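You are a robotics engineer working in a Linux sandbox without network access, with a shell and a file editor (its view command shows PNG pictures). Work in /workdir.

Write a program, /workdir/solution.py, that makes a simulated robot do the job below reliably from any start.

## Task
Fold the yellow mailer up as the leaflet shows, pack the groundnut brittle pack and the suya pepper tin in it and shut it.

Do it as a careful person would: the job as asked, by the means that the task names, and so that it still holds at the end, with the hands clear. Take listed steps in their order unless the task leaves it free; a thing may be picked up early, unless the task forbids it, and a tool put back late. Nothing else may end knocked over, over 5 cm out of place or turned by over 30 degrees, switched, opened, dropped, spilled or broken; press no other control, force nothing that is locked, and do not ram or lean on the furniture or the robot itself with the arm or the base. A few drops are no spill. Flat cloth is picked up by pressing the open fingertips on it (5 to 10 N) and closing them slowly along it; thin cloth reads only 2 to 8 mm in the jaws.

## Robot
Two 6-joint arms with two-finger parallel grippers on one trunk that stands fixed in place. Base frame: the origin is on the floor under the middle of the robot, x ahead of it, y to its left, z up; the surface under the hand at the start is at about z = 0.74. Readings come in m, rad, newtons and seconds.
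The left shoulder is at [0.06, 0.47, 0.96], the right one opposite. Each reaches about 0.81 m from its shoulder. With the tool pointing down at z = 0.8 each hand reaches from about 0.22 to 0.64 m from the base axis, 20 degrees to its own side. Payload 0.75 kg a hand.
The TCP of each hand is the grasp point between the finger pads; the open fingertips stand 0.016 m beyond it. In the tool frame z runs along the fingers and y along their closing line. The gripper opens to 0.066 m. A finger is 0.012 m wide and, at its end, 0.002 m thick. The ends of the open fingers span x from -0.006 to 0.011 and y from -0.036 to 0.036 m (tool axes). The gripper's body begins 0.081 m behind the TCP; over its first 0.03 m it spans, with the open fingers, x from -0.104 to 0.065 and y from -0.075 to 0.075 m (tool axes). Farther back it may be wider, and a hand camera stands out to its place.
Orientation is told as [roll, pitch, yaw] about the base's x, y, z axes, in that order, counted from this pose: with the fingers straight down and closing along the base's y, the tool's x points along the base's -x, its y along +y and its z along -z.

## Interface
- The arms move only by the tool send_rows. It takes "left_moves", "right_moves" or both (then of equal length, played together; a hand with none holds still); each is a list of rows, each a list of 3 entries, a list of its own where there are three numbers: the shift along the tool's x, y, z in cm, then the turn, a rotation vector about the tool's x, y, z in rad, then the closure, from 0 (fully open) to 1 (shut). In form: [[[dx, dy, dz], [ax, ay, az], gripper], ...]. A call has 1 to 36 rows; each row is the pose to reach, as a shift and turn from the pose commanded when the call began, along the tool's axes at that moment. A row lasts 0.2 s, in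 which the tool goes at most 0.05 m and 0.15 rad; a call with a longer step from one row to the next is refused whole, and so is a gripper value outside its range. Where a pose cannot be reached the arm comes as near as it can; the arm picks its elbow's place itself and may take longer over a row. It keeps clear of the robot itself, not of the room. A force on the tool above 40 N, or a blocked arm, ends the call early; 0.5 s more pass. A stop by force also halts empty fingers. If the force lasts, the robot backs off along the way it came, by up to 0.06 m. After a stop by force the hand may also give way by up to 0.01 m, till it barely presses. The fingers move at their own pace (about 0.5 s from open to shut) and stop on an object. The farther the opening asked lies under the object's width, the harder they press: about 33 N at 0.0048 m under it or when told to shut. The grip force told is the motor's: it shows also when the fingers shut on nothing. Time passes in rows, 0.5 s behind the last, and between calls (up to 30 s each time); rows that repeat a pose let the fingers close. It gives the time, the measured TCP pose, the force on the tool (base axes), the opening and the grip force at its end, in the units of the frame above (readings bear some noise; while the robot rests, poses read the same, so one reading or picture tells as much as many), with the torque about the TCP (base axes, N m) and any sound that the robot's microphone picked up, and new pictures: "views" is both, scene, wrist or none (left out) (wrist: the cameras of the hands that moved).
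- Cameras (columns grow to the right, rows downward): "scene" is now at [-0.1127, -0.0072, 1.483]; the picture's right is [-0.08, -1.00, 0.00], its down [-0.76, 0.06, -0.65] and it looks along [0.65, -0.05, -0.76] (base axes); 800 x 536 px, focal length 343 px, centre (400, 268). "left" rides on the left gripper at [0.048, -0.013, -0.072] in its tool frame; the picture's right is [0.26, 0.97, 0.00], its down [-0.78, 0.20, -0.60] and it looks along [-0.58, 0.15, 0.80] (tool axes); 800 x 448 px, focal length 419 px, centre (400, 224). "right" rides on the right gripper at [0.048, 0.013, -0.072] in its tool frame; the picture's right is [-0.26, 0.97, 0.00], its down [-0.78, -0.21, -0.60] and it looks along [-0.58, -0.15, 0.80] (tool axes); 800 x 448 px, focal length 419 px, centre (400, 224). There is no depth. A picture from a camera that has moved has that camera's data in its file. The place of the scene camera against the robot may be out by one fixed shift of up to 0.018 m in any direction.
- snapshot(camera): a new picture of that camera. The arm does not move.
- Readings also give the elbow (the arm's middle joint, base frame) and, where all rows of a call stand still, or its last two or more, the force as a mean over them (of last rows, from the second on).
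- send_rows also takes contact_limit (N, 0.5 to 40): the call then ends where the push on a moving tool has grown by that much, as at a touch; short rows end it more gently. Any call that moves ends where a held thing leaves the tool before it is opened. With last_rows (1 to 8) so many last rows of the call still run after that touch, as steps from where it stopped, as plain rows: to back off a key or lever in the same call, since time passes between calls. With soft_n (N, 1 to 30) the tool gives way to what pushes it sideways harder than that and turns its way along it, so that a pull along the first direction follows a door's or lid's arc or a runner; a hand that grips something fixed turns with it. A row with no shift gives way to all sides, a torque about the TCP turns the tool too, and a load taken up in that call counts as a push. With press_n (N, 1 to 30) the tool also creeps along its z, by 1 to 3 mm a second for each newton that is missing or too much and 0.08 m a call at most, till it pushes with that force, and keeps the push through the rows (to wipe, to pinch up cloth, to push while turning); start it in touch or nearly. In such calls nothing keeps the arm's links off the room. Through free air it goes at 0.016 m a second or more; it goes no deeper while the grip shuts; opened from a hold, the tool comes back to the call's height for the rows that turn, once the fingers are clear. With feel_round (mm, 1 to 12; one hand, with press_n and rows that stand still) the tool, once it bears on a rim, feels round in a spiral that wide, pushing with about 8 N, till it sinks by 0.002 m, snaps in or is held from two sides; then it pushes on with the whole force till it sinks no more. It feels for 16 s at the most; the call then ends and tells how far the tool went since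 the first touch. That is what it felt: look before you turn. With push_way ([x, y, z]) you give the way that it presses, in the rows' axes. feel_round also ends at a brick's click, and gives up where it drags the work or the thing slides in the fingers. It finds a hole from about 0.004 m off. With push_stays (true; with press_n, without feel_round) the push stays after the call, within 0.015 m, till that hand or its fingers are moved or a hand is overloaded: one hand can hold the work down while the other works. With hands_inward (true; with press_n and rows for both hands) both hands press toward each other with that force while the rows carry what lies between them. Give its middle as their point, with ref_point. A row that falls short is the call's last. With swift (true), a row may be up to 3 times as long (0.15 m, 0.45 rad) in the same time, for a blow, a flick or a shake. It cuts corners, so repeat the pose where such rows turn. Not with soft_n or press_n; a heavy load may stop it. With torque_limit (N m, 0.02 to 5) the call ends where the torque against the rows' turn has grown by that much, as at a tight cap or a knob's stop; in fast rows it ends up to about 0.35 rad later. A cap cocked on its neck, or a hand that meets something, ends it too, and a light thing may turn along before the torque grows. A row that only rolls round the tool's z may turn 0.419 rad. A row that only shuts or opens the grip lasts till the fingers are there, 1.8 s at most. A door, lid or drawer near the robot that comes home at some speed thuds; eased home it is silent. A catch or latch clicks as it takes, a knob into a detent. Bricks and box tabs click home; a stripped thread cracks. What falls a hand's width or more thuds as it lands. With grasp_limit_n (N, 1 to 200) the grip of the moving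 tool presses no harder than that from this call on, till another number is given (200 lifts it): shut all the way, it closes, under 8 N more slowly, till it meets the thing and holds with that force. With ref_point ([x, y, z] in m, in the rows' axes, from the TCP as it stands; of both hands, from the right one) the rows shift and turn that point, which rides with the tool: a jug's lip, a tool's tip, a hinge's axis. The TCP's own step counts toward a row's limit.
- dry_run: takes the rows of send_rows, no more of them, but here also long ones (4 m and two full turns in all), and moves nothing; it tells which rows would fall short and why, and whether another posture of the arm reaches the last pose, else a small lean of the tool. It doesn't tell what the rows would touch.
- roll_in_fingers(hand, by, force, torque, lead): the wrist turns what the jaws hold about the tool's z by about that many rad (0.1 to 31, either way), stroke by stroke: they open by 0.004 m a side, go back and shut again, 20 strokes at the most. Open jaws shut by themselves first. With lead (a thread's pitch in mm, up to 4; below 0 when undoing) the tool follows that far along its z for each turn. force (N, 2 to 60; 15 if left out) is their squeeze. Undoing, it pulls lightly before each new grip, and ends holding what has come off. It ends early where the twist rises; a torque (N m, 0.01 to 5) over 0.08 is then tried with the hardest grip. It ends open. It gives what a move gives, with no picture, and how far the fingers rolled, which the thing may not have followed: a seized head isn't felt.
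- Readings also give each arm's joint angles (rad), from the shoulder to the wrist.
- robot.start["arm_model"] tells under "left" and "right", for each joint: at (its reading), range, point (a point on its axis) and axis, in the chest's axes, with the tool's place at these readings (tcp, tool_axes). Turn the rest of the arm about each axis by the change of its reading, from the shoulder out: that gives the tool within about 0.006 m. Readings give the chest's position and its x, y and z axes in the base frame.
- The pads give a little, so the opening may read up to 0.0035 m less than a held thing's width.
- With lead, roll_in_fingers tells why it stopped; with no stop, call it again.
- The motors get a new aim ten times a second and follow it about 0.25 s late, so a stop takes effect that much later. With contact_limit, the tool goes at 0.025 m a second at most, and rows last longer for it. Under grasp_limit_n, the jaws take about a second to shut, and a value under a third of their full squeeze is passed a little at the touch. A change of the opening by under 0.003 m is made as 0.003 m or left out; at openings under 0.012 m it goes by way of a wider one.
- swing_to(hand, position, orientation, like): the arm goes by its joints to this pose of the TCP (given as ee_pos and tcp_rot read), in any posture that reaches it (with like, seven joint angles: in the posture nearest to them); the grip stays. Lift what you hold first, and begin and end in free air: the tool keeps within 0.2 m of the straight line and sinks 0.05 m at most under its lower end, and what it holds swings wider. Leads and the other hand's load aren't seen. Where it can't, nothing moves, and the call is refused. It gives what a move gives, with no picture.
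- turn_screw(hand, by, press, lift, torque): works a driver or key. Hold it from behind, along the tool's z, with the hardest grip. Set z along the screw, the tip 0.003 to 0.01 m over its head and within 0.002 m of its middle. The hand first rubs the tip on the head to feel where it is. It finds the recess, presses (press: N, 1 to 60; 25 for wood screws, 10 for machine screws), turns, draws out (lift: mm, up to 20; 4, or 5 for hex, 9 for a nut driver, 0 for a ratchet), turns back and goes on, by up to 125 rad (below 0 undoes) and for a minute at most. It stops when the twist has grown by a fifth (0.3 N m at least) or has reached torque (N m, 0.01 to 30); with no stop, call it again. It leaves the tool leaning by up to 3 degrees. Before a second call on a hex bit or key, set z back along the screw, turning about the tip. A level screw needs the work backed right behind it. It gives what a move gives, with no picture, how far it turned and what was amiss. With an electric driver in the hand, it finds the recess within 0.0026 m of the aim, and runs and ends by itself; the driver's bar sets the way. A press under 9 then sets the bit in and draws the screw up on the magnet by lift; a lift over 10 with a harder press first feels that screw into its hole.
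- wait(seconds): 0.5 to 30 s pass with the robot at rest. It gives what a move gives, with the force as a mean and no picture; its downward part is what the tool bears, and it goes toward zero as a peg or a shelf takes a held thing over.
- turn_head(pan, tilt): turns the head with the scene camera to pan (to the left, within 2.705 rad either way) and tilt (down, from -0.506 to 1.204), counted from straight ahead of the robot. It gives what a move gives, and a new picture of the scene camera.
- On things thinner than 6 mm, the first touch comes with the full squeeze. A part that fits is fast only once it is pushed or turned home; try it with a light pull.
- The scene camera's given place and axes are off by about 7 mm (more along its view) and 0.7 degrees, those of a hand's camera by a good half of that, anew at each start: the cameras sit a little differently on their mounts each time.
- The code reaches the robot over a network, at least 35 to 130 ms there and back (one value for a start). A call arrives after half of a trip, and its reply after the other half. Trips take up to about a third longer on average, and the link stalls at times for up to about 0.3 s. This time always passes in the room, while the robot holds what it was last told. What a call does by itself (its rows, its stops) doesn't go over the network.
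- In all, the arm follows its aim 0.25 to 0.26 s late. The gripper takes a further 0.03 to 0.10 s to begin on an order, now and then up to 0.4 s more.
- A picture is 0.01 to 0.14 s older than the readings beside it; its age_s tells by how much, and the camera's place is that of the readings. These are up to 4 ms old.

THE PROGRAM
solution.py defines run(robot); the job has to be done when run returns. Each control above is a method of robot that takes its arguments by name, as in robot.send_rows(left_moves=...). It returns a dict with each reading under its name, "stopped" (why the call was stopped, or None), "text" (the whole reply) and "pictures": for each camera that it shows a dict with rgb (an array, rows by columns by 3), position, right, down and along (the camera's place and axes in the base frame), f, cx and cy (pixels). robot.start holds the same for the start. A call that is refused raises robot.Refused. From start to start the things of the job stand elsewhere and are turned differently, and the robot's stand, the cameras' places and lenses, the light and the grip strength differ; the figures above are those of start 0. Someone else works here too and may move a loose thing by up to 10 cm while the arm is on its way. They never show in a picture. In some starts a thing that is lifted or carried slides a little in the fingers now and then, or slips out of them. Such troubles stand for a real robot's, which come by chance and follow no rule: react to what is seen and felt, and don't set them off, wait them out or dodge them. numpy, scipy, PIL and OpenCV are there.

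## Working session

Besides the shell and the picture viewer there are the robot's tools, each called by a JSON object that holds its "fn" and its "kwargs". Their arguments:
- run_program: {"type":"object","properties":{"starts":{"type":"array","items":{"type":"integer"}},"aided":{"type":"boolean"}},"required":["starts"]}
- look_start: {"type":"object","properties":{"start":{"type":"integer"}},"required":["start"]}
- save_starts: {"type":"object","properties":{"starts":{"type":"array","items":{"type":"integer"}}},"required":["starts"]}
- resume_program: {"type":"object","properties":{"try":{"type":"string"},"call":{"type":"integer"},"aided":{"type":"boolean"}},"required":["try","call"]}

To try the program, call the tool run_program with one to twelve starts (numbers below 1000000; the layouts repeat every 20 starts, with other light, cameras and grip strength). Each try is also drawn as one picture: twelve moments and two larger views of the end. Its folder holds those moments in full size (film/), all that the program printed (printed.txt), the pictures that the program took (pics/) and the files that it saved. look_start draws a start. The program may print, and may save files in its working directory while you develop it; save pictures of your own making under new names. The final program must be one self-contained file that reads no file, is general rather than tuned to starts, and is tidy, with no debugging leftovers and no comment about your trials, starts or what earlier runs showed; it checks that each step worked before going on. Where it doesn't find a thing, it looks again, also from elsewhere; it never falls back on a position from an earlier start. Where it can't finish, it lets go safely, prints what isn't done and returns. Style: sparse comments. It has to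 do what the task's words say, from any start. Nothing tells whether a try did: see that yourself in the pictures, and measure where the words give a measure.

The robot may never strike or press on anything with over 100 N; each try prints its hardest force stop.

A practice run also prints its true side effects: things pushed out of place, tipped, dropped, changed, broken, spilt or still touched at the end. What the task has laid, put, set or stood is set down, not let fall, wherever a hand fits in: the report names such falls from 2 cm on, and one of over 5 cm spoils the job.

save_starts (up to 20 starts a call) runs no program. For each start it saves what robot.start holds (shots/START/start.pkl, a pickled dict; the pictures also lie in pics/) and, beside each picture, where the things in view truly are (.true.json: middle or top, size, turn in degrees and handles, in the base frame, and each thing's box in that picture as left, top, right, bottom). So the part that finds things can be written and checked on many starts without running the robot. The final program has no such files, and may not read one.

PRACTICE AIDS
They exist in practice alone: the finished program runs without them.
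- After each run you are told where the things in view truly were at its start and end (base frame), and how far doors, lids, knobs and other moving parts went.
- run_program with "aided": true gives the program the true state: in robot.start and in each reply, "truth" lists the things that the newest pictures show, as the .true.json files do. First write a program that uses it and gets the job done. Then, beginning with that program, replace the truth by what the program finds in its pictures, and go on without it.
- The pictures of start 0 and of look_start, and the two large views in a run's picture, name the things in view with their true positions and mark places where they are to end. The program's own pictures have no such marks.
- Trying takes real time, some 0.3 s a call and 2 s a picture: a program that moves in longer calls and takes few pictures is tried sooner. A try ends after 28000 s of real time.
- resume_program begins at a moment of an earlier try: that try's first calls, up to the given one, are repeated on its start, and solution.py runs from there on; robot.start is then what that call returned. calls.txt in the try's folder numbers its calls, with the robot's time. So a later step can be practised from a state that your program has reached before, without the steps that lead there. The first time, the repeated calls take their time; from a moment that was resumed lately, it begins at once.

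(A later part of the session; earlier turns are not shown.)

```bash
cd /workdir && cat src/c_task.py src/d_fold.py
```

```text
# ---------------------------------------------------------------- finding things and keeping track of them

SURVEY = ((-20, 200, 860, -60, 0, 0), (60, 170, 840, -110, 20, 10), (-30, 150, 830, -20, 20, -10),
          (110, 150, 850, -150, 15, 15), (0, 130, 820, -80, 40, 0), (-50, 140, 850, 15, 5, 0),
          (20, 120, 810, -125, 30, -10))


class Watcher(Rig):
    """Knows where the mailer lies and how far each crease is folded."""

    def __init__(self, robot):
        super().__init__(robot)
        self.head = np.zeros(6)
        self.box = self.goal = None
        self.cameras = "scene"
        self.angles = dict.fromkeys(NAMES, 0.0)

    def frame(self, arm):
        """Makers of points, directions and tool orientations in the mailer's axes, with x toward the arm's own side."""
        def way(*v):
            return self.box.R @ (np.hstack(v) * [-arm.side, 1, 1])

        def at(*p):
            return self.box.origin + way(*p)

        def hand(outward, lidward, camera):
            z = -way(tan(outward), tan(lidward), 1)
            return axes(z, np.cross(z, way(cos(camera), sin(camera), 0)))

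        return at, way, hand

    def rest(self, *arms, views="none"):
        for arm in arms or self.arms:
            arm.finger = 0
        self.move({arm: [To(*arm.rest_pose, arm.grip * arm.holds, 0 * Z)] for arm in arms or self.arms},
                  step=45, swivel=8.5, views=views)

    def withdraw(self, *arms):
        """Lets go of the card and takes the hands away, from wherever they are."""
        for arm in sorted(arms or self.arms, key=lambda a: -a.aim[0][2]):
            if not arm.holds:
                with suppress(Stopped):
                    self.go(arm, To(load=0 * Z), To(grip=min(arm.grip, 0.6 if arm.width > 0.8 else 1)), step=15, rest=3)
            p, R = arm.aim
            back = p - R[:, 2] * np.clip(930 - p[2], 0, 50)
            with suppress(Stopped):
                self.go(arm, To(back, load=0 * Z), To(vec(*back[:2], max(back[2], 890))), step=15,
                        **({} if arm.holds else {"grasp_limit_n": 200}))
            arm.finger = 0
            self.swing(arm, *arm.rest_pose)

    def scene(self):
        """The scene camera's view: the picture of the last move if that is still unused, or a new one."""
        picture = self.pictures.pop("scene", None) or self.robot.snapshot(camera="scene")["pictures"]["scene"]
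        view = View(picture)
        view.R, view.t = shifted((view.R, view.t), self.head)
        return view

    def hand_view(self, arm):
        picture = self.pictures.pop(arm.name, None) or self.robot.snapshot(camera=arm.name)["pictures"][arm.name]
        return View(picture, arm.camera(arm.joints), 3)

    def look(self, unsure=None, *guesses):
        """Finds the mailer anew, and the unsure creases' angles between their bounds. Gives how far it has moved."""
        views = [self.scene()] + [self.hand_view(arm) for arm in self.arms if arm.name in self.pictures]
        before, found = self.box, find_mailer(views, self.box, (self.angles, *guesses), unsure or {})
        LOG.looked(self, found, views, unsure or {})  #DBG
        if not found:
            raise Stopped("the mailer is not to be made out")
        self.box, self.angles = found
        return np.linalg.norm(self.box.points(BASE) - before.points(BASE), axis=1).max()

    def confirm(self):
        """Looks once more just before a touch, as the mailer may have been moved meanwhile."""
        if self.look() > 15:
            raise Stopped("the mailer has been moved")

    def look_again(self, unsure, *guesses):
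        """Looks with the hands at rest, and if that fails, with their cameras too."""
        for pose in (None, SURVEY[0], SURVEY[3]):
            with suppress(Stopped):
                if pose:
                    self.move({arm: [To(*self.viewpoint(arm, self.box, pose, 130))] for arm in self.arms},
                              step=40, views="both")
                return self.look(unsure, *guesses)
        raise Failed("the mailer is not to be made out")

    def until(self, done, unsure, step, *args, tries=8):
        """Does a step that works on the unsure creases, and does it over till the pictures show that it has worked."""
        for _ in range(tries):
            if done():
                return
            before = dict(self.angles)
            try:
                step(*args)
                self.rest(views=self.cameras)
            except Stopped as reason:
                LOG("STOPPED", reason)  #DBG
                self.withdraw()
                self.rest(views=self.cameras)
            if unsure is not None:
                self.look_again(unsure, *[before] * bool(unsure))
        if not done():
            raise Failed("it did not work in %d tries" % tries)

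    def viewpoint(self, arm, place, pose, higher=0):
        x, y, z, yaw, inward, forward = pose
        middle = place.at(0, 40, 0)
        return (vec(0.5 * (middle[0] + 350) + x, 0.5 * middle[1] + arm.side * y, z + higher),
                turn(X, -arm.side * inward) @ turn(Y, -forward) @ turn(Z, arm.side * yaw) @ DOWN)

    def find_blank(self):
        for pan, tilt in ((0.0, 0.95), (0.3, 0.85), (-0.3, 0.85)):
            self.take(self.robot.turn_head(pan=pan, tilt=tilt))
            overview = self.scene()
            score, place = search_blank(overview)
            LOG("blank", score, place.values)  #DBG
            if score > 0.6:
                return overview, place
        raise Failed("no flat blank is to be seen")

    def survey(self):
        """Finds the blank, and by it how the arms and the cameras truly stand."""
        for arm in self.arms:
            self.swing(arm, *arm.rest_pose)
        overview, place = self.find_blank()
        for _ in range(3):
            taken = {arm: [] for arm in self.arms}
            for pose in SURVEY:
                self.move({arm: [To(*self.viewpoint(arm, place, pose))] for arm in self.arms},
                          step=35, swivel=8, rest=1, views="wrist")
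                for arm in self.arms:
                    taken[arm].append((arm.joints, self.pictures.pop(arm.name)))
            self.rest()
            before, (overview, place) = place, self.find_blank()
            if np.abs(place.values - before.values).max() < 7:
                self.box = calibrate_arms(taken, place)
                reported = overview.R, overview.t
                fit_blank(overview, self.box, (16, 12, 8, 5, 3, 2))
                self.head = difference((overview.R, overview.t), reported)
                LOG.surveyed(self)  #DBG
                return
        raise Failed("the blank does not lie still")


# ---------------------------------------------------------------- folding the tray

BLANK_DISTANCE = 354
TRAY_DISTANCE = 362


class Hinge:
    """A crease that lies on the table: a point of it, and the way that its panel lies from it when flat."""

    def __init__(self, point, out):
        self.point, self.out = vec(*point, CARD / 2), out

    def radial(self, angle):
        return self.out * cos(angle) + Z * sin(angle)

    def normal(self, angle):
        return self.radial(angle + 90)

    def at(self, angle, radius, behind=CARD / 2):
        return self.point + radius * self.radial(angle) - behind * self.normal(angle)


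def side_creases(arm):
    return {arm.name + " outer wall": (0, 93), arm.name + " wall top": (0, 95), arm.name + " inner wall": (0, 110)}


class Folder(Watcher):
    """The steps from the flat blank to the open tray."""

    def __init__(self, robot):
        super().__init__(robot)
        self.curled, self.rolled = set(), set()

    def work_place(self, distance):
        """The lid toward the far side, and the middle so far ahead of the robot by its own reckoning."""
        return Place(distance + np.mean([arm.misread(vec(distance, 0, TABLE))[0] for arm in self.arms]), 0, -90)

    def choose_place(self):
        """The best place to work at that keeps the blank clear of the leaflet."""
        distances = leaflet_distances(self.scene())
        rim = edge_samples(BLANK, 8.0)[0]
        rim = np.c_[rim, np.zeros(len(rim))]
        best = self.work_place(BLANK_DISTANCE).values

        def cost(shift):
            clearance = distances(Place(*(best + shift)).points(rim)).min()
            return np.sum((shift / vec(6, 20, 5)) ** 2) + max(0, 15 - clearance)

        return Place(*(best + min(product((-4, 0), range(-60, 61, 10), range(-8, 9, 2)), key=cost)))

    def lies_at(self, goal, slack=1.0):
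        """The mailer may lie a little too far off, but hardly too near: the hands would meet the robot's body."""
        miss = self.box.values - goal.values
        return miss[0] > -6 and (np.abs(miss) < slack * vec(7, 12, 3)).all()

    def drag(self, tracks):
        """Takes the card along under the fingertips."""
        paths = {}
        for arm, track in tracks.items():
            way = track[-1][0] - track[0][0]
            paths[arm] = [To(load=3 * way / max(np.linalg.norm(way), 15) - 10 * Z)] + [To(*pose) for pose in track[1:]]
        self.move(paths, step=10, rest=2)

    def slide(self, goal):
        """Both hands press on the flat blank and slide it toward the goal."""
        start = self.box
        change = (goal.values - start.values) * [1.12, 1.12, 1.2]
        change /= max(1, abs(change[2]) / 40, np.linalg.norm(change[:2]) / 190)
        places = [Place(*(start.values + f * change)) for f in np.linspace(0, 1, 7)]
        tracks = {}
        for arm in self.arms:
            def cost(track):
                reach = np.linalg.norm((track - arm.points[0])[:, :2], axis=1).max()
                return max(reach, 480) + 4 * max(0, 275 - track[:, 0].min())

            flat = self.angles["front wall"] < 10
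            spots = ((131, 0), (122, 90), (122, -90), (112, 185)) if flat else ((185, 0), (185, 30))
            track = min((np.array([place.at(-arm.side * x, y, 4.5) for place in places]) for x, y in spots), key=cost)
            tracks[arm] = [(p, arm.slanted(p)) for p in track]
        self.move({arm: [To(track[0][0] + 60 * Z, track[0][1], 1.0), To(track[0][0] + 8 * Z)]
                   for arm, track in tracks.items()}, step=40, swivel=8, views="scene")
        self.confirm()
        self.move({arm: [To(track[0][0]), To(load=-10 * Z)] for arm, track in tracks.items()}, step=6)
        self.drag(tracks)
        self.box = Place(*(start.values + change / 1.15))
        self.move({arm: [To(load=0 * Z), To(arm.aim[0] + 30 * Z)] for arm in self.arms}, step=20)

    def straighten(self, slack=1.8):
        """Brings the mailer to its place of work, as long as both side flaps lie flat."""
        if max(self.angles[arm.name + " outer wall"] for arm in self.arms) < 10:
            self.until(lambda: self.lies_at(self.goal, slack), {}, self.slide, self.goal)

    def place_blank(self):
        self.goal = self.choose_place()
        LOG("goal", self.goal.values)  #DBG
        self.straighten(1.0)

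    def pin(self, arm, x, y, force, lean, via=(30, 0, 125)):
        """Holds the mailer down on the table with the shut fingertips."""
        at, way, hand = self.frame(arm)
        arm.finger = 0
        self.go(arm, To(at(x, y, 12) + way(via), hand(*lean), 1.0), step=40, swivel=8, views="both")
        self.confirm()
        self.go(arm, To(at(x, y, 12)), step=35)
        self.go(arm, To(at(x, y, 4.5)), To(load=-force * Z), step=6)

    def unpin(self, arm):
        p, R = arm.aim
        self.go(arm, To(load=0 * Z), To(p + 15 * Z), To(p - 130 * R[:, 2]), step=30)

    def pinch_card(self, *arms):
        self.move({arm: [To(grip=1.0)] for arm in arms}, rest=3)
        if not all(0.8 < arm.width < 6 for arm in arms):
            raise Stopped("the card is not in the fingers")

    def catch_edge(self, arm, x, y):
        """Sets the outer finger against a flat panel's edge, so that a quick lift takes the edge along by friction."""
        at, way, hand = self.frame(arm)
        arm.choose_finger(hand(10, 0, -90), way(X))
        over = [To(at(x + 7, y, 120), hand(10, 0, -90), 0.0, 0 * Z)] if arm.aim[0][2] > TABLE + 60 else []
        self.go(arm, *over, To(at(x + 7, y, 8), hand(10, 0, -90)), step=35, swivel=8)
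        self.go(arm, To(at(x + 7, y, 0)), To(load=-3 * Z), To(at(x, y, 0)), To(load=way(-6, 0, -3)), step=4, rest=1)
        for relief in (1, 4):
            if (arm.pose()[0] - arm.aim[0]) @ way(X) > 3.5:
                self.go(arm, To(load=way(-6, 0, relief)), step=4, rest=1)

    def pry_front_ear(self, arm):
        at, way, _ = self.frame(arm)
        hinge, name = Hinge((95, -86), X), arm.name + " front ear"
        for _ in range(4):
            self.catch_edge(arm, 148.8, -86)
            self.go(arm, *[To(at(hinge.at(a, 53.8)), load=-6 * way(hinge.radial(a))) for a in (20, 40)], step=48)
            self.go(arm, To(load=0 * Z), To(at(hinge.at(40, 64))), To(at(159, -86, 35)), step=15, views="both")
            self.look({name: (-3, 36)})
            if self.angles[name] > 9:
                return
        raise Stopped("the ear does not come up")

    def raise_front_wall(self, arm, other):
        """The wall's crease is too stiff to be pried, so a finger goes in under its ear and lifts it from below."""
        self.straighten()
        at, way, _ = self.frame(arm)
        hinge, back = Hinge((0, -59), -Y), vec(sin(58) * cos(16), sin(58) * sin(16), cos(58))
        tool = lambda a: axes(-way(back), -arm.side * way(hinge.normal(a)))
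        under = lambda a, x: at(hinge.at(a, 50) + x * X)
        push = lambda a, up, inward: way(up * hinge.normal(a) - inward * X)
        self.pin(other, -10, -35, 20, (32, 17, 180))
        if self.angles["front wall"] < 22:
            if self.angles[arm.name + " front ear"] < 9:
                self.pry_front_ear(arm)
            arm.finger = arm.side
            self.go(arm, To(at(162, -90, 35), tool(0), 0.0), To(at(160, -90, 6)))
            self.go(arm, To(at(140, -97, 5)), To(at(104, -108, 5)), step=10)
            self.go(arm, To(at(96, -109, 4.5), load=push(0, 4, 5)), To(at(88, -109, 7), load=push(0, 7, 8)),
                    To(under(15, 84), tool(15), load=push(15, 7, 4)), step=5, rest=1)
            self.angles["front wall"], steps = 45, (30, 45, 60, 75, 90)
            self.move({arm: [To(under(a, 82), tool(a), load=push(a, 4, 2)) for a in steps],
                       other: [To(load=way(0, -3 * sin(a), -20)) for a in steps]}, step=9, rest=1)
            self.go(arm, To(under(70, 82), tool(70), load=0 * Z), To(under(50, 82), tool(50)),
                    To(under(33, 86), tool(40)), To(under(28, 100) + 30 * way(back)), To(under(28, 175) + 10 * Z),
                    step=18)
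        arm.finger, wall = arm.side, self.angles["front wall"]
        on_ear = lambda x, behind: at(hinge.at(wall, 42, behind) + x * X)
        self.go(arm, To(on_ear(172, -45), tool(wall), 0.0), To(on_ear(134, -28)), swivel=8)
        self.go(arm, To(on_ear(132, 10), load=push(wall, -1, 0)), step=10, rest=2)
< truncated lines 313-356 >
...), step=40, swivel=8, views="both")
        self.confirm()
        self.go(arm, To(top() - 15 * R[:, 2]), step=35)
        self.go(arm, To(at(42, -60, 25)), To(at(35, -59.5, 10), grip=0.86), step=12, rest=2)
        self.go(arm, To(at(35, -59.5, 4.5)), To(load=-6 * Z), To(grip=1.0), step=6, rest=2)
        self.go(arm, To(load=-18 * Z), step=8)

    def crease_front_ear(self, arm, seconds):
        """One finger leads the ear round, and both then press it flat against the wall."""
        at, way, hand = self.frame(arm)
        arm.choose_finger(hand(20, 0, 180), way(Y))
        start = min(-38, self.angles[arm.name + " front ear"] - 28)
        x, y = 95 + 47 * cos(start), -59 + 47 * sin(start)
        self.go(arm, To(at(x + 28, y, 110), hand(20, 0, 180), 0.75), To(at(x, y, 25)), step=35, swivel=8)
        self.angles[arm.name + " front ear"] = 90
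        self.go(arm, To(at(132, -86, 25)), To(at(130, -62, 25), grip=0.3), To(at(120, -35, 25), grip=0.21),
                To(at(98, -18, 25), load=way(-X)), To(at(72, -24, 25)), To(at(62, -36, 25), load=-1.5 * way(Y)),
                step=12, rest=1)
        self.go(arm, To(at(62, -53, 25), grip=0.85, load=0 * Z), step=12, rest=4)
        self.wait(seconds)
        self.go(arm, To(at(62, -36, 25), grip=0.21), To(at(75, -22, 25)), To(at(100, -18, 25)), To(at(118, -22, 25)),
                To(at(150, -22, 110)), step=18)

    def crease_back_ear(self, arm, seconds):
        """Pries the ear up and folds it flat onto the back wall, which still lies on the table."""
        at, way, hand = self.frame(arm)
        hinge = Hinge((95, 86), X)
        self.catch_edge(arm, 148.8, 86)
        self.angles[arm.name + " back ear"] = 90
        self.go(arm, *[To(at(hinge.at(a, 53.8)), load=-6 * way(hinge.radial(a))) for a in (20, 40)],
                To(at(hinge.at(58, 45)), hand(16, 0, -90), load=-3 * way(X)),
                To(at(hinge.at(80, 39)), hand(22, 0, -90), load=1.5 * way(hinge.normal(80))), step=48, swivel=8.5)
        self.go(arm, *[To(at(hinge.at(a, 36)), load=2 * way(hinge.normal(a))) for a in (105, 130, 150, 168)],
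                step=12, rest=3)
        self.wait(seconds)
        self.go(arm, *[To(at(hinge.at(a, 37)), load=0 * Z) for a in (150, 125, 100, 75)],
                To(at(hinge.at(72, 40) + [20, 0, 100])), step=18)

    def crease_ears(self, arm, other):
        self.straighten()
        self.clamp_front_wall(other)
        for name, crease in ((arm.name + " front ear", self.crease_front_ear),
                             (arm.name + " back ear", self.crease_back_ear)):
            if self.angles[name] < 82:
                crease(arm, 15 * (self.angles[name] > 60))
        p, R = other.aim
        self.go(other, To(load=0 * Z), step=10, rest=1)
        self.go(other, To(grip=0.6), step=5, rest=2)
        self.go(other, To(p + 6 * Z), To(p - 130 * R[:, 2]))

    def ears(self):
        for arm, other in ((self.right, self.left), (self.left, self.right)):
            ears = {arm.name + " front ear": (-45, 120), arm.name + " back ear": (0, 120)}
            self.until(lambda: min(self.angles[ear] for ear in ears) >= 82, {**ears, "front wall": (70, 105)},
                       self.crease_ears, arm, other)

    def raise_back_wall(self, arm):
        """Takes the wall up by its ear, in several grasps, and stays there pressing the mailer on the table."""
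        at, way, hand = self.frame(arm)
        spot = lambda a: at(Hinge((95, 59), Y).at(a, 33, -36))
        for grasp in range(6):
            start = self.angles["back wall"]
            leans = np.arange(min(61 - start, 18), -40, -1)
            lean = next((a for a in leans if arm.reach(spot(start) + 35 * Z, hand(0, a, 90)) < 570), leans[-1])
            arc = lambda a, down=3: (spot(a), hand(0, lean + start - a, 90), 3 * unit(spot(a + 1) - spot(a)) - down * Z)
            tool = lambda a: arc(a)[1]
            if not grasp:
                self.go(arm, To(spot(start) + way(25, -10, 85), hand(12, lean - 10, 90), 0.6), step=35, swivel=8)
            self.go(arm, To(spot(start) + 35 * Z, tool(start), 0.6, 0 * Z), To(spot(start)), step=25, swivel=8)
            self.pinch_card(arm)
            ends = np.linspace(start, min(94, start + lean + 52), 30)
            end = ends[max(0, self.free_poses(arm, [arc(a + 1, 18 if a == 94 else 3) for a in ends]) - 1)]
            LOG("arc", start, lean, end)  #DBG
            self.go(arm, *[To(p, R, load=load) for p, R, load in map(arc, np.linspace(start, end, 5)[1:])],
                    step=8, swivel=4, rest=1)
            if end == 94:
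                self.angles["back wall"] = 92
                return self.go(arm, To(load=-18 * Z), step=8, rest=1)
            self.wait(15 * (grasp > 1))
            sprung = 0.53 * end - 8
            self.go(arm, *[To(spot(a), tool(a), load=0 * Z) for a in np.linspace(end, sprung + 3, 3)[1:]], step=12)
            self.go(arm, To(grip=0.6), rest=2)
            self.go(arm, To(spot(sprung) + 40 * Z), views="scene")
            self.angles["back wall"] = sprung
            self.look({"back wall": (sprung - 25, sprung + 20)})
        raise Stopped("the back wall does not stay up")

    def nod(self, arm, degrees, force):
        """Turns the hand that holds the back wall about that wall's crease."""
        (p, R), pivot, Q = arm.aim, self.box.at(0, 59, CARD / 2), turn(self.box.R @ X, degrees)
        self.go(arm, To(pivot + Q @ (p - pivot), Q @ R, load=-force * Z), step=10, rest=1)

    def bend_lid_back(self, arm):
        """Upright, the lid and its wings would stand in the way of the side walls."""
        at, way, hand = self.frame(arm)
        spot = lambda a, before=1.5: at(30, 57 + 158 * sin(a) - before * cos(a), 66 + 158 * cos(a) + before * sin(a))
        self.go(arm, To(spot(0, 40) + 60 * way(X), hand(15, -42, 90), 1.0, 0 * Z), To(spot(0, 25)), step=35, swivel=8)
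        self.go(arm, *[To(spot(a), load=2.5 * unit(spot(a + 1) - spot(a))) for a in np.linspace(0, 32, 4)],
                step=14, rest=2)
        self.go(arm, To(spot(10), load=0 * Z), To(spot(0, 35)), To(spot(0, 40) + 120 * way(X)), step=30)
        self.angles["lid"] = -14

    def scoop_side(self, arm, holder):
        """The holder lifts the mailer a little, so that a finger gets under the side flap and stands it up."""
        at, way, hand = self.frame(arm)
        hinge, (p, R), load = Hinge((98.2, 0), X), holder.aim, holder.load
        arm.choose_finger(hand(56, 0, -90), way(X))
        self.go(arm, To(at(275, 10, 90), hand(56, 0, -90), 0.0), To(at(252, 20, 7)), step=30, swivel=8)
        self.go(holder, To(load=0 * Z), To(p + 13 * Z, turn(np.cross(way(X), Z), 3) @ R), step=10, rest=2)
        LOG.snap(self)  #DBG
        self.go(arm, To(at(212, 20, 7)), To(at(hinge.at(12, 114, 0) + 20 * Y)), step=12)
        self.go(holder, To(p, R), To(load=load), step=8, rest=1)
        LOG.snap(self)  #DBG
        self.go(arm, To(at(hinge.at(25, 110, 0) + 10 * Y)), To(at(hinge.at(45, 106, 0))),
                To(at(hinge.at(65, 106, 0)), hand(45, 0, -90)), To(at(108, 0, 110)),
                To(at(88, 0, 112), load=-3 * way(X)), To(at(72, 0, 106), load=way(-4, 0, -2)), step=15, rest=1)
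        LOG.snap(self)  #DBG
        self.go(arm, To(at(90, 0, 112), load=0 * Z), To(at(148, 0, 100)), To(at(185, 0, 85)), To(at(250, 0, 80)),
                views="both")
        self.angles.update({arm.name + " outer wall": 42, arm.name + " wall top": 10})

    def raise_side(self, arm, holder):
        name = arm.name + " outer wall"
        LOG.mark(self, "flap_" + arm.name)  #DBG
        for _ in range(4):
            if self.angles[name] > 22:
                return
            self.scoop_side(arm, holder)
            self.look({name: (0, 70), arm.name + " wall top": (0, 25)})
        raise Stopped("the side flap does not stay up")

    def roll_side(self, arm, holder, curled):
        """The inner finger rolls the flap over the ears and down; a curled flap needs the outer one behind it too."""
        at, way, hand = self.frame(arm)
        spot, push = lambda x, z: at(x, -5, z), lambda x, z: way(x, 0, z)
        arm.choose_finger(hand(45, 0, -90), -way(X))
        self.go(arm, To(spot(250, 110), hand(45, 0, -90), 0.09), To(spot(228, 70)), step=30, swivel=8)
        self.go(arm, To(spot(178, 60)), To(spot(150, 72)), To(spot(125, 82)), To(spot(100, 85), load=push(-3, 0)),
                step=15, rest=1)
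        if curled:
            self.go(arm, To(spot(58, 87)), step=10, rest=1)
            self.go(arm, To(spot(79, 67), grip=0.55, load=push(-3, -10)), step=8, rest=1)
        else:
            self.go(arm, To(spot(88, 85), load=push(-7, -2)), To(spot(82, 80), load=push(-7, -6)), step=10, rest=1)
            self.go(arm, To(spot(83, 72), load=push(-3, -14)), step=8)
        if holder:
            self.nod(holder, -4.5, 5)
        self.go(arm, To(spot(82, 61), load=push(0, -15)), step=8, rest=2)
        self.wait(20)
        LOG.snap(self)  #DBG
        self.go(arm, To(spot(72, 57), hand(26, -11, -90), 0.09, push(-3, -8)),
                To(spot(60, 49), hand(11, -24, -90), 0.09, push(-1, -5)),
                To(spot(59, 36), hand(3, -28, -90), 0.2, push(0, -2)),
                To(spot(66, 24), hand(0, -28, -90), 0.4, push(0, -1)),
                To(spot(76, 12), grip=0.55, load=0 * Z), step=9, rest=2)
        self.angles.update({arm.name + " outer wall": 90, arm.name + " wall top": 82, arm.name + " inner wall": 97})

    def seat_tabs(self, arm, holder, heard):
        """Pinches the rolled wall, so that its tabs stand over the slots, and strokes it down till they click."""
        at, _, hand = self.frame(arm)
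        R = hand(0, -28, -90)
        arm.finger = 0
        LOG.mark(self, arm.name)  #DBG
        for force in (6, 7, 8, 10, 12):
            self.go(arm, To(at(93, -5, 17), grip=1.0), step=30, rest=5)
            LOG.side(arm, 'pinch')  #DBG
            self.go(arm, To(), rest=3, grasp_limit_n=5)
            self.go(arm, To(at(94, -5, 13), load=-force * Z), step=4, rest=2)
            LOG.side(arm, 'stroke')  #DBG
            self.go(arm, To(at(94, -5, 18), grip=0.68, load=0 * Z), step=8, rest=2, grasp_limit_n=200)
            if self.clicks > heard:
                break
        else:
            raise Stopped("the tabs do not click")
        self.go(holder, To(load=0 * Z), To(grip=0.6), step=12, rest=2)
        self.go(holder, To(holder.aim[0] - 110 * holder.aim[1][:, 2]), step=30)
        self.go(arm, To(at(94, -5, 18) - 20 * R[:, 2], grip=0.55), To(at(94, -5, 18) - 95 * R[:, 2]), step=20)

    def fold_side(self, arm, holder, at_back_wall):
        """After a mishap the working hand alone leaves and begins anew: the sprung wall would hang on in its jaws."""
        heard, hold = self.clicks, To(*holder.aim, load=holder.load)
        for _ in range(3):
            try:
                self.raise_side(arm, holder)
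                curled = arm in self.curled
                self.curled.add(arm)
                self.roll_side(arm, holder if at_back_wall else None, curled)
                return self.seat_tabs(arm, holder, heard)
            except Stopped as reason:
                LOG("STOPPED side", reason)  #DBG
                self.withdraw(arm)
            if self.clicks > heard or holder.width < 0.8:
                break
            self.go(holder, hold, step=8, views="scene")
            self.look(side_creases(arm))
        raise Stopped("the side wall is not rolled in")

    def level(self, arm, tilt):
        """With its back wall half up the mailer tips backward. A finger on the side flap lays it flat again."""
        at, _, hand = self.frame(arm)
        spot = lambda a: at(Hinge((150, 59), -Y).at(a, 50, -3))
        arm.finger = 0
        self.go(arm, To(spot(tilt) + 90 * Z, hand(20, 0, 45), 1.0), To(spot(tilt + 20)), step=35, swivel=8)
        self.go(arm, *[To(spot(a)) for a in np.linspace(tilt, 0, 4)], To(load=-10 * Z), step=6)

    def first_side(self, arm, other):
        begun = self.angles["back wall"] > 15
        tilt, self.angles["base"] = self.angles["base"], 0
        if begun:
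            self.level(other, tilt)
        else:
            self.straighten()
        self.pin(arm, 38, 24, 20, (20, -24, 90), via=(40, -50, 125))
        if begun:
            self.drag({a: [a.aim, (self.goal.points(self.box.local(a.aim[0])), a.aim[1])] for a in self.arms})
            self.move({a: [To(a.pose()[0], load=-10 * Z)] for a in self.arms}, step=10)
            self.go(arm, To(load=-20 * Z), step=10)
            self.unpin(other)
            self.look()
        self.raise_back_wall(other)
        self.unpin(arm)
        if self.angles["lid"] > -8:
            self.rest(arm)
            self.bend_lid_back(arm)
        self.rest(arm, views="scene")
        self.look({"back wall": (80, 102), "lid": (-30, 6)})
        self.fold_side(arm, other, at_back_wall=True)

    def second_side(self, arm, other):
        self.grip_side(other)
        self.go(other, To(load=-16 * Z), step=8)
        self.fold_side(arm, other, at_back_wall=False)

    def roll_in(self, arm, other, step, unsure):
        def attempt():
            heard = self.clicks
            try:
                step(arm, other)
            finally:
                if self.clicks > heard:
                    self.rolled.add(arm)
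                    unsure.clear()
                    square = "front wall", "back wall", arm.name + " front ear", arm.name + " back ear"
                    self.angles.update(dict.fromkeys(square, 90), base=0)

        unsure.update(side_creases(arm))
        self.until(lambda: arm in self.rolled, unsure, attempt, tries=4)

    def back_and_side(self):
        self.roll_in(*self.near_and_far()[::-1], self.first_side,
                     {"base": (0, 60), "back wall": (0, 100), "lid": (-30, 6)})

    def other_side(self):
        self.place_tray()
        self.roll_in(*sorted(self.arms, key=lambda arm: arm in self.rolled), self.second_side, {"lid": (-30, 6)})

    def grip_side(self, arm):
        at, _, hand = self.frame(arm)
        arm.finger = 0
        self.go(arm, To(at(94, -8, 115), hand(2, -22, -90), 0.5), step=35, swivel=8, views="both")
        self.confirm()
        self.go(arm, To(at(94, -8, 48)), step=20)
        self.go(arm, To(grip=1.0), rest=3)
        if not 4 < arm.width < 16:
            raise Stopped("the side wall is not in the fingers")

    def shift_tray(self, arm, goal):
        """Takes the tray by a finished side wall and slides it."""
        at, _, hand = self.frame(arm)
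        self.grip_side(arm)
        self.box = goal
        self.go(arm, To(at(94, -8, 49), hand(2, -22, -90)), step=10, rest=2)
        self.go(arm, To(grip=0.5), rest=2)
        self.go(arm, To(at(94, -8, 115)))

    def place_tray(self):
        goal = self.work_place(TRAY_DISTANCE)
        arm = max(self.arms, key=lambda arm: arm in self.rolled)
        self.until(lambda: self.lies_at(goal, 1.4), {}, self.shift_tray, arm, goal)
```

```bash
cd /workdir && sed -n 160,215p src/d_fold.py; cat src/f_run.py
```

```text
                       other: [To(load=way(0, -3 * sin(a), -20)) for a in steps]}, step=9, rest=1)
            self.go(arm, To(under(70, 82), tool(70), load=0 * Z), To(under(50, 82), tool(50)),
                    To(under(33, 86), tool(40)), To(under(28, 100) + 30 * way(back)), To(under(28, 175) + 10 * Z),
                    step=18)
        arm.finger, wall = arm.side, self.angles["front wall"]
        on_ear = lambda x, behind: at(hinge.at(wall, 42, behind) + x * X)
        self.go(arm, To(on_ear(172, -45), tool(wall), 0.0), To(on_ear(134, -28)), swivel=8)
        self.go(arm, To(on_ear(132, 10), load=push(wall, -1, 0)), step=10, rest=2)
        self.go(arm, To(on_ear(136, -25), load=0 * Z), To(on_ear(170, -60)))
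        self.angles.update({"front wall": wall - 10, arm.name + " front ear": 5})
        self.unpin(other)

    def crease_front_wall(self, arm, other):
        """Folds the wall far over and holds it there, so that it springs back no farther than upright."""
        self.straighten()
        at, way, hand = self.frame(arm)
        hinge = Hinge((24, -59), -Y)
        self.pin(other, -15, 74, 15, (36, 8, 180), via=(40, -10, 100))
        wall = min(self.angles["front wall"], 80)
        before = at(hinge.at(wall, 64, 16) - 8 * Y)
        self.go(arm, To(vec(*before[:2], TABLE + 120), hand(12, 10, -90), 1.0), To(before), step=30, swivel=8)
        self.angles.update({"front wall": 90, "left front ear": -10, "right front ear": -10})
        course = ((wall, 64, 16, 1), (max(wall, 60), 57, 13, 3), (85, 49, 8, 4), (105, 50, 5, 6), (125, 52, 4, 6),
                  (140, 52, 3, 6), (152, 52, 2, 7))
        self.move({arm: [To(at(hinge.at(a, r, behind)), hand(15, -15, -90) if a > 90 else None,
                            load=force * way(hinge.normal(a)))
                         for a, r, behind, force in course],
                   other: [To(load=way(0, -4 * sin(a), -15)) for a, *_ in course]}, step=6, rest=2)
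        self.wait(20)
        LOG.snap(self)  #DBG
        self.go(arm, *[To(at(hinge.at(a, 54, 6)), load=0 * Z) for a in (135, 110, 90, 70)],
                To(at(hinge.at(70, 104))), step=18)
        self.unpin(other)

    def near_and_far(self):
        """The arms, the one that reaches the back wall better first."""
        return sorted(self.arms, key=lambda arm: np.linalg.norm(self.box.at(0, 90, 0) - arm.points[1]))

    def front_wall(self):
        arm, other = self.arms[::-1] if self.box.values[2] > -91 else self.arms
        ear = arm.name + " front ear"
        self.until(lambda: self.angles["front wall"] > 22 and self.angles[ear] < 11,
                   {"front wall": (0, 70), ear: (-15, 60)}, self.raise_front_wall, arm, other)
        unsure = {"front wall": (22, 112), ear: (-45, 10), other.name + " front ear": (-45, 5)}
        self.until(lambda: self.angles["front wall"] > 81, unsure, self.crease_front_wall, *self.near_and_far()[::-1])

    def clamp_front_wall(self, arm):
        """Straddles the front wall, presses its foot on the table and grips it upright."""
        at, _, hand = self.frame(arm)
        R = hand(20, -2, 180)
        top = lambda: at(35, -59 - 45 * cos(self.angles["front wall"]), 45)
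        self.go(arm, To(top() - 70 * R[:, 2] + 20 * Z, R, 0.45), step=40, swivel=8, views="both")
        self.confirm()
        self.go(arm, To(top() - 15 * R[:, 2]), step=35)
        self.go(arm, To(at(42, -60, 25)), To(at(35, -59.5, 10), grip=0.86), step=12, rest=2)
        self.go(arm, To(at(35, -59.5, 4.5)), To(load=-6 * Z), To(grip=1.0), step=6, rest=2)


def run(robot):
    robot = LOG.prepare(robot)  #DBG
    job = Packer(robot)
    job = LOG.begin(job)  #DBG
    steps = [("find the blank", job.survey),
             ("make room", job.make_room),
             ("lay the blank straight", job.place_blank),
             ("raise the front wall", job.front_wall),
             ("fold the ears in", job.ears),
             ("raise the back wall and roll one side in", job.back_and_side),
             ("roll the other side in", job.other_side),
             ("pack the goods", job.pack),
             ("fold the lid's wings and flap and shut it", job.shut)]
    for number, (name, step) in enumerate(steps):
        if LOG.skip(job, number): continue  #DBG
        try:
            step()
        except Exception as reason:
            LOG("FAILED", name, reason, __import__("traceback").format_exc())  #DBG
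            job.give_up()
            print("Could not %s: %s. Not done: %s." % (name, reason, "; ".join(name for name, _ in steps[number:])))
            return
    LOG.skip(job, 9)  #DBG
    print("The mailer is folded, packed and shut.")
```

```bash
cd /workdir && cat src/e_pack.py
```

```text
# ---------------------------------------------------------------- packing and shutting

LID_HINGE = vec(0, 60, 66.4)
PARKING = vec(400, 455)
PACKING_LEAN = (-12, 0)


def lid_axes(angle):
    """For a panel bent so far from upright toward the front: the way it lies from its crease, and its normal."""
    return vec(0, -sin(angle), cos(angle)), vec(0, -cos(angle), -sin(angle))


def on_tuck(lid, tuck, radius, behind=0.0):
    along, inward = lid_axes(lid + tuck)
    return LID_HINGE + 114.5 * lid_axes(lid)[0] + radius * along - behind * inward


def grasp_point(spot, R):
    """Where the fingertips are when they hold a good that stands at the spot."""
    return spot + max(11, 7 + OPEN_WIDTH / 2 * abs(R[2, 1])) * Z + 5 * R[:, 2]


class Packer(Folder):
    """The handling of the goods, and the lid."""

    def __init__(self, robot):
        super().__init__(robot)
        disc = [(27 * cos(a), 27 * sin(a)) for a in range(0, 360, 15)]
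        oblong = [(42.5, 22.5), (-42.5, 22.5), (-42.5, -22.5), (42.5, -22.5)]
        self.goods = [Good("the suya pepper tin", disc, squeeze=12, bay=29),
                      Good("the groundnut brittle pack", oblong, squeeze=6, bay=34)]

    def views_of_table(self):
        """The scene camera's view, and then, as long as more are asked for, the hand cameras' from here and there."""
        yield self.scene()
        for x, y, heading in ((400, 380, 135), (430, 250, 135), (380, 200, 80), (430, 330, 200)):
            self.move({arm: [To(vec(x, arm.side * y, 990), arm.oriented(heading, -10, 0))] for arm in self.arms},
                      step=40, views="both")
            yield from [self.scene()] + [self.hand_view(arm) for arm in self.arms]

    def locate(self, good):
        """Looks for the good where it was last, and else all over the table."""
        for view in self.views_of_table():
            for rough in filter(None, (good.place, good.find(view))):
                place, share = good.fit(view, rough)
                LOG.found(good, share, place)  #DBG
                if share > 0.3:
                    good.place = place
                    return place
        raise Failed(good.name + " is not to be seen")

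    def choose_grasp(self, good, leans):
        """The heading and the leans that let the arm reach the good most easily."""
        arm = good.arm
        out = good.place.origin - arm.points[1]
        azimuth = arm.side * np.degrees(np.arctan2(out[1], out[0]))
        lengthwise = (arm.side * good.place.values[2] + vec(0, 180) + 45) % 360 - 45
        headings = np.arange(0, 360, 20) if good.round else lengthwise

        def cost(grasp):
            heading, along, across = grasp
            reach = arm.reach(good.place.origin, arm.oriented(*grasp))
            twisted = not max(azimuth + 25, -40) < heading < min(azimuth + 335, 310)
            return max(reach, 525) + 0.7 * abs(along) + 1.5 * abs(across) + 0.01 * abs(heading - 60) + 1000 * twisted

        return min(((heading, *lean) for heading in headings for lean in leans), key=cost)

    def take_up(self, good, leans):
        arm = good.arm
        heading, *lean = self.choose_grasp(good, leans)
        R = arm.oriented(heading, *lean)
        inside = np.abs(self.box.local(good.place.origin)[:2] / [100, 60]).max() < 1
        aside = (0 if inside else 30) * unit(R[:, 0] * [1, 1, 0])
        self.go(arm, To(good.place.at(0, 0, 120) + aside - 40 * R[:, 2] * [1, 1, 0], R, 0.0), step=40, swivel=8)
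        self.go(arm, To(good.place.at(0, 0, 11) + aside - 55 * R[:, 2]), rest=1, views="wrist")
        place, share = good.fit(self.hand_view(arm), good.place, 15)
        LOG.found(good, share, place)  #DBG
        if share < 0.25 or np.linalg.norm(place.origin - good.place.origin) > 25:
            raise Stopped(good.name + " has been moved")
        good.grasp = heading + arm.side * (place.values[2] - good.place.values[2]), *lean
        R = arm.oriented(*good.grasp)
        p = grasp_point(place.at(0, 0, CARD * inside), R)
        self.go(arm, To(p - 36 * R[:, 2], R), To(p), step=14, rest=1)
        self.go(arm, To(grip=1.0), step=50, rest=6, grasp_limit_n=good.squeeze)
        if abs(arm.width + 2.5 - good.width) > 5:
            self.go(arm, To(grip=0.0), rest=4)
            raise Stopped(good.name + " is not rightly in the fingers")

    def set_down(self, good, spot, heading, height):
        """Carries the good at this height to the spot, turning it on the way, and lets go once it stands there."""
        arm, start = good.arm, good.arm.aim[0]
        over = vec(*start[:2], max(start[2], TABLE + height))
        end = grasp_point(spot, arm.oriented(heading, *good.grasp[1:]))
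        path = [To(p, arm.oriented(turned, *good.grasp[1:])) for p, turned in
                zip(np.linspace(over, vec(*end[:2], TABLE + height), 4), np.linspace(good.grasp[0], heading, 4))]
        self.go(arm, To(start + 12 * Z), *path, To(end + 10 * Z), step=22, swivel=7)
        if not arm.holds:
            raise Stopped(good.name + " has slipped")
        self.go(arm, To(end), To(load=-2 * Z), step=4, rest=1)
        good.place = Place(*spot[:2], arm.side * heading)
        self.go(arm, To(grip=max(0.0, 1 - (good.width + 10) / OPEN_WIDTH), load=0 * Z), step=12, rest=4)
        self.go(arm, To(end - 105 * arm.aim[1][:, 2]))

    def park(self, good):
        if not good.arm.holds:
            self.take_up(good, [(along, across) for along in (0, -12, 12, -24, 24, -33, 33)
                                for across in (0, -8, 8, -15, 15)])
        self.set_down(good, vec(*PARKING * [1, good.arm.side], TABLE), np.clip(good.grasp[0], 70, 280), 22)

    def is_parked(self, good):
        if good.arm.holds:
            return False
        x, y, _ = self.locate(good).values
        return 330 < x < 480 and 410 < good.arm.side * y < 500

    def handle(self, good, done, step):
        self.until(lambda: done(good), None, step, good)
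        self.go(good.arm, To(), grasp_limit_n=200)

    def make_room(self):
        """The folding needs the whole middle of the table, so each hand sets the good on its side out of the way."""
        for good, arm in zip(sorted(self.goods, key=lambda g: -self.locate(g).values[1]), self.arms):
            good.arm = arm
        for good in self.goods:
            self.handle(good, self.is_parked, self.park)

    def stow(self, good):
        arm = good.arm
        if arm.holds and good.grasp[1:] != PACKING_LEAN:
            return self.park(good)
        if not arm.holds:
            if np.linalg.norm((good.place.origin - arm.points[1])[:2]) > 580:
                return self.park(good)
            self.take_up(good, [PACKING_LEAN])
        self.set_down(good, self.frame(arm)[0](good.bay, 4, CARD), arm.side * (self.box.values[2] + 90), 92)

    def is_stowed(self, good):
        if good.arm.holds:
            return False
        x, y, _ = (self.box.local(self.locate(good).points(good.corners)) * [-good.arm.side, 1, 1]).T
        return -8 < x.min() and x.max() < 84 and -52 < y.min() and y.max() < 64

    def pack(self):
        self.place_tray()
        for good in self.goods:
            self.handle(good, self.is_stowed, self.stow)

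    def fold_wings(self):
        """Each hand turns one wing in, and both then bring the lid down till the wings are between the side walls."""
        lid = self.angles["lid"]

        def pose(arm, share, lid, away=0, grip=None, press=0):
            at, way, _ = self.frame(arm)
            wing = self.angles[arm.name + " lid wing"] * (1 - share) + 92 * share
            along, inward = lid_axes(lid)
            out = X * cos(wing) + inward * sin(wing)
            lean = 12 - max(0, lid) / 7
            back = along * cos(lean) + out * sin(lean)
            return To(at(LID_HINGE + 86.9 * X + 34 * out + 76 * along + away * back),
                      axes(-way(back), np.cross(-way(back), way(out))), grip, -press * way(along))

        def both(*rows, **options):
            self.move({arm: [pose(arm, *row) for row in rows] for arm in self.arms}, **options)

        both((0, lid, 42, 0.45), step=35, swivel=8, views="scene")
        self.confirm()
        both((0, lid, 0), step=18)
        self.pinch_card(*self.arms)
        both(*[(share, lid + share * max(0, -lid), 0, 1.0, 2) for share in np.linspace(0, 1, 7)[1:]],
             step=10, swivel=5, rest=1)
        both(*[(1, angle, 0, 1.0, 4) for angle in np.linspace(max(lid, 0), 60, 7)[1:]], step=10, swivel=4, rest=1)
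        self.wait(15)
        both((0.98, 58, 0, 1.0, 0), (0.96, 56, 0, 0.75, 0), step=10, rest=2)
        self.angles.update({"lid": 35, "left lid wing": 86, "right lid wing": 86})
        way_out = (0, -20, 3), (32, -20, 9), (48, -10, 60)
        self.move({arm: [To(arm.aim[0] + self.frame(arm)[1](shift)) for shift in way_out] for arm in self.arms},
                  step=12)

    def back_up(self, arm, spot):
        """The way in to a spot behind the mailer, for the shut fingertips to stand against it there."""
        _, way, hand = self.frame(arm)
        R = hand(52, 35, -70)
        return [To(spot + way(190, 34, 70), R, 1.0, 0 * Z), To(spot + way(0, 19, 0) - 70 * R[:, 2]),
                To(spot + way(0, 14, 0))]

    def at_flap_end(self, arm, lid, tuck, away=0, grip=None):
        at, way, _ = self.frame(arm)
        p = on_tuck(lid, tuck, np.interp(lid, (50, 65), (38, 47))) + (64 + away) * X
        return To(at(p), axes(way(-X), np.cross(way(-X), way(lid_axes(lid + tuck)[0]))), grip)

    def fold_tuck(self, arm, other):
        """One hand bends the tuck flap square by its end, while the other stands against the lid's foot."""
        at, way, _ = self.frame(arm)
        lid, start = self.angles["lid"], self.angles["tuck flap"]
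        along, inward = lid_axes(lid)
        pinch = partial(self.at_flap_end, arm, lid)
        foot = at(LID_HINGE + 15 * X + 12 * along - 5.5 * inward)
        way_in = self.back_up(other, foot)
        self.move({arm: [pinch(start, 110, 0.45), pinch(start, 45)], other: way_in[:2]},
                  step=30, swivel=8, views="both")
        self.confirm()
        self.move({arm: [pinch(start, 30)], other: way_in[2:]}, step=20)
        self.move({arm: [pinch(start)], other: [To(foot)]}, step=10)
        self.pinch_card(arm)
        for course, share in ((np.linspace(start, 96, 7)[1:], 1), ((70, 45), 0)):
            self.move({arm: [pinch(tuck) for tuck in course],
                       other: [To(load=share * tuck / 45 * way(inward)) for tuck in course]},
                      step=10, swivel=5, rest=2)
        self.angles["tuck flap"] = 42
        self.move({arm: [pinch(45, 0, 0.6), pinch(45, 45), pinch(45, 110)], other: way_in[::-1]}, step=20)

    def tuck_in(self, arm, other):
        """One open hand spans lid and flap and guides the flap in, while the other backs the mailer."""
        at, way, hand = self.frame(arm)
        lid, sprung = self.angles["lid"], self.angles["tuck flap"]
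        arm.choose_finger(hand(22, 0, 0), -way(Y))

        def span(lid, tuck, radius, gap, opening=OPEN_WIDTH, down=1):
            p = on_tuck(lid, tuck, radius, 1.5)
            rear_gap = lambda a: (LID_HINGE - p - opening * vec(0, cos(a), -sin(a))) @ lid_axes(lid)[1] - 1.5
            lean = min(np.arange(-32, 14.0), key=lambda a: abs(rear_gap(a) - gap))
            push = 2.3 * max(0, tuck - sprung + 3) / radius * lid_axes(lid + tuck)[1]
            return at(p - 22 * X), hand(22, lean, 0), 1 - opening / OPEN_WIDTH, way(push - down * Z)

        def lead(*rows, **options):
            course = [span(*row) for row in rows]
            self.move({arm: [To(*row) for row in course],
                       other: [To(load=-0.6 * max(0, row[3] @ way(Y)) * way(Y)) for row in course]},
                      step=7, swivel=4, **options)

        way_in = self.back_up(other, at(-22, 66, 52))
        p, R, *_ = span(lid, sprung, 44, 20)
        self.move({arm: [To(p + way(130, 0, 35), R, 0.0), To(p + 25 * Z)], other: way_in[:2]},
                  step=30, swivel=8, views="both")
        self.confirm()
        self.move({arm: [To(p + 10 * Z)], other: way_in[2:]}, step=20)
        self.go(other, To(at(-22, 66, 52)), step=8, rest=1)
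        lead((max(40, lid), sprung + 2, 44, 12), (52, sprung + 8, 44, 8), (53, max(75, sprung + 15), 44, 5),
             (53, 95, 42, 3, 60), (52, 120, 40, 2, 50), rest=2)
        LOG.snap(self)  #DBG
        lead((60, 116, 39, 0, 50, 3), (70, 112, 38, 0, 50, 6), rest=2)
        LOG.snap(self)  #DBG
        _, behind, above = (arm.pose()[0] - arm.aim[0]) @ self.box.R
        if behind < -9 or above > 9:
            raise Stopped("the flap has not gone in")
        self.go(other, To(load=0 * Z), *way_in[::-1], step=20)
        arm.finger *= -1
        radius = np.linalg.norm((self.box.local(arm.pose()[0]) - LID_HINGE)[1:])
        on_lid = lambda a: at(LID_HINGE + radius * lid_axes(a)[0] - 1.5 * lid_axes(a)[1] - 22 * X)
        self.go(arm, To(on_lid(73), hand(22, -8, 0), 0.0, -6 * Z), To(on_lid(82), hand(22, 2, 0)),
                To(on_lid(91), hand(22, 8, 0), load=-8 * Z), step=6, rest=1)
        LOG.snap(self)  #DBG
        self.hold_shut(arm)

    def hold_shut(self, arm):
        """Keeps the lid pressed down till its creases have settled."""
        self.go(arm, To(load=-14 * Z), step=6, rest=2)
        self.angles.update({"lid": 91, "tuck flap": 89, "left lid wing": 89, "right lid wing": 89})
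        self.wait(25)
        LOG.snap(self)  #DBG
        self.go(arm, To(load=0 * Z), To(arm.aim[0] + 70 * Z), step=12)

    def press_lid(self, arm):
        at, _, hand = self.frame(arm)
        on_lid = lambda a, above=1.5: at(LID_HINGE + 88 * lid_axes(a)[0] - above * lid_axes(a)[1])
        lid = self.angles["lid"]
        self.go(arm, To(on_lid(lid) + 70 * Z, hand(20, 0, 0), 1.0), To(on_lid(lid, 25)),
                step=30, swivel=8, views="both")
        self.confirm()
        self.go(arm, *[To(on_lid(a), load=-8 * Z) for a in np.linspace(lid, 91, 3)], step=6, rest=1)
        self.hold_shut(arm)

    def lift_lid(self, arm):
        """Takes a lid that has come down with its flap outside by that flap, and lifts it half open."""
        lid, tuck = self.angles["lid"], self.angles["tuck flap"]
        self.go(arm, *[self.at_flap_end(arm, lid, tuck, away, 0.68) for away in (110, 70, 35)], step=30, swivel=8)
        self.go(arm, self.at_flap_end(arm, lid, tuck), step=10)
        self.pinch_card(arm)
        self.go(arm, *[self.at_flap_end(arm, a, tuck) for a in np.linspace(lid, 34, 5)[1:]], step=8, swivel=4, rest=2)
        LOG.snap(self)  #DBG
        self.angles["lid"] = 38
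        self.go(arm, *[self.at_flap_end(arm, 36, tuck, away, 0.6) for away in (0, 45, 110)], step=20)

    def carry(self, goal):
        """Both hands clamp the mailer by its side walls and slide it some way toward the goal."""
        start, change = self.box, goal.values - self.box.values
        change[0] = np.clip(1.2 * change[0], -58, 58)

        def clamp(out, squeeze=0):
            poses = {arm: self.frame(arm) for arm in self.arms}
            return {arm: To(at(100 + out, -0.25 * change[0], 36 + 0.8 * max(0, out - 20)), hand(58, 0, -90), 1.0,
                            -squeeze * way(X))
                    for arm, (at, way, hand) in poses.items()}

        def both(*rows, **options):
            self.move({arm: [row[arm] for row in rows] for arm in self.arms}, **options)

        both(clamp(110), clamp(22), step=35, swivel=8, views="both")
        self.confirm()
        rows = [clamp(0), clamp(0, 22)]
        for share in np.linspace(0, 1, 5)[1:]:
            self.box = Place(*(start.values + share * change))
            rows.append(clamp(0, 22))
        both(*rows, step=9, rest=2)
        both(clamp(0), clamp(22), clamp(110), step=20)

    def next_for_lid(self):
        lid, tuck = self.angles["lid"], self.angles["tuck flap"]
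        wings = min(self.angles[arm.name + " lid wing"] for arm in self.arms)
        if lid > 62 and tuck > 75:
            self.press_lid(self.right)
        elif not self.lies_at(self.work_place(TRAY_DISTANCE), 2):
            self.carry(self.work_place(TRAY_DISTANCE))
        elif lid > 54:
            self.lift_lid(self.right)
        elif lid < 26 or wings < 62:
            self.fold_wings()
        elif tuck < 25:
            self.fold_tuck(self.right, self.left)
        else:
            LOG.mark(self, "in")  #DBG
            self.tuck_in(self.right, self.left)

    def shut(self):
        """The head sees the half shut lid edge-on, so from here on the hands rest beside the mailer and look too."""
        self.cameras = "both"
        for arm in self.arms:
            at, _, hand = self.frame(arm)
            arm.rest_pose = at(240, -15, 225), hand(25, 14, 0)
        unsure = {"lid": (-25, 94), "tuck flap": (-5, 115), "left lid wing": (-5, 92), "right lid wing": (-5, 92)}
        self.until(lambda: self.angles["lid"] > 86 and self.angles["tuck flap"] > 75, unsure, self.next_for_lid,
                   tries=18)

    def give_up(self):
        with suppress(Stopped, self.robot.Refused):
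            self.withdraw()
            for good in self.goods:
                if good.arm and good.arm.holds:
                    self.park(good)
            self.rest()
```

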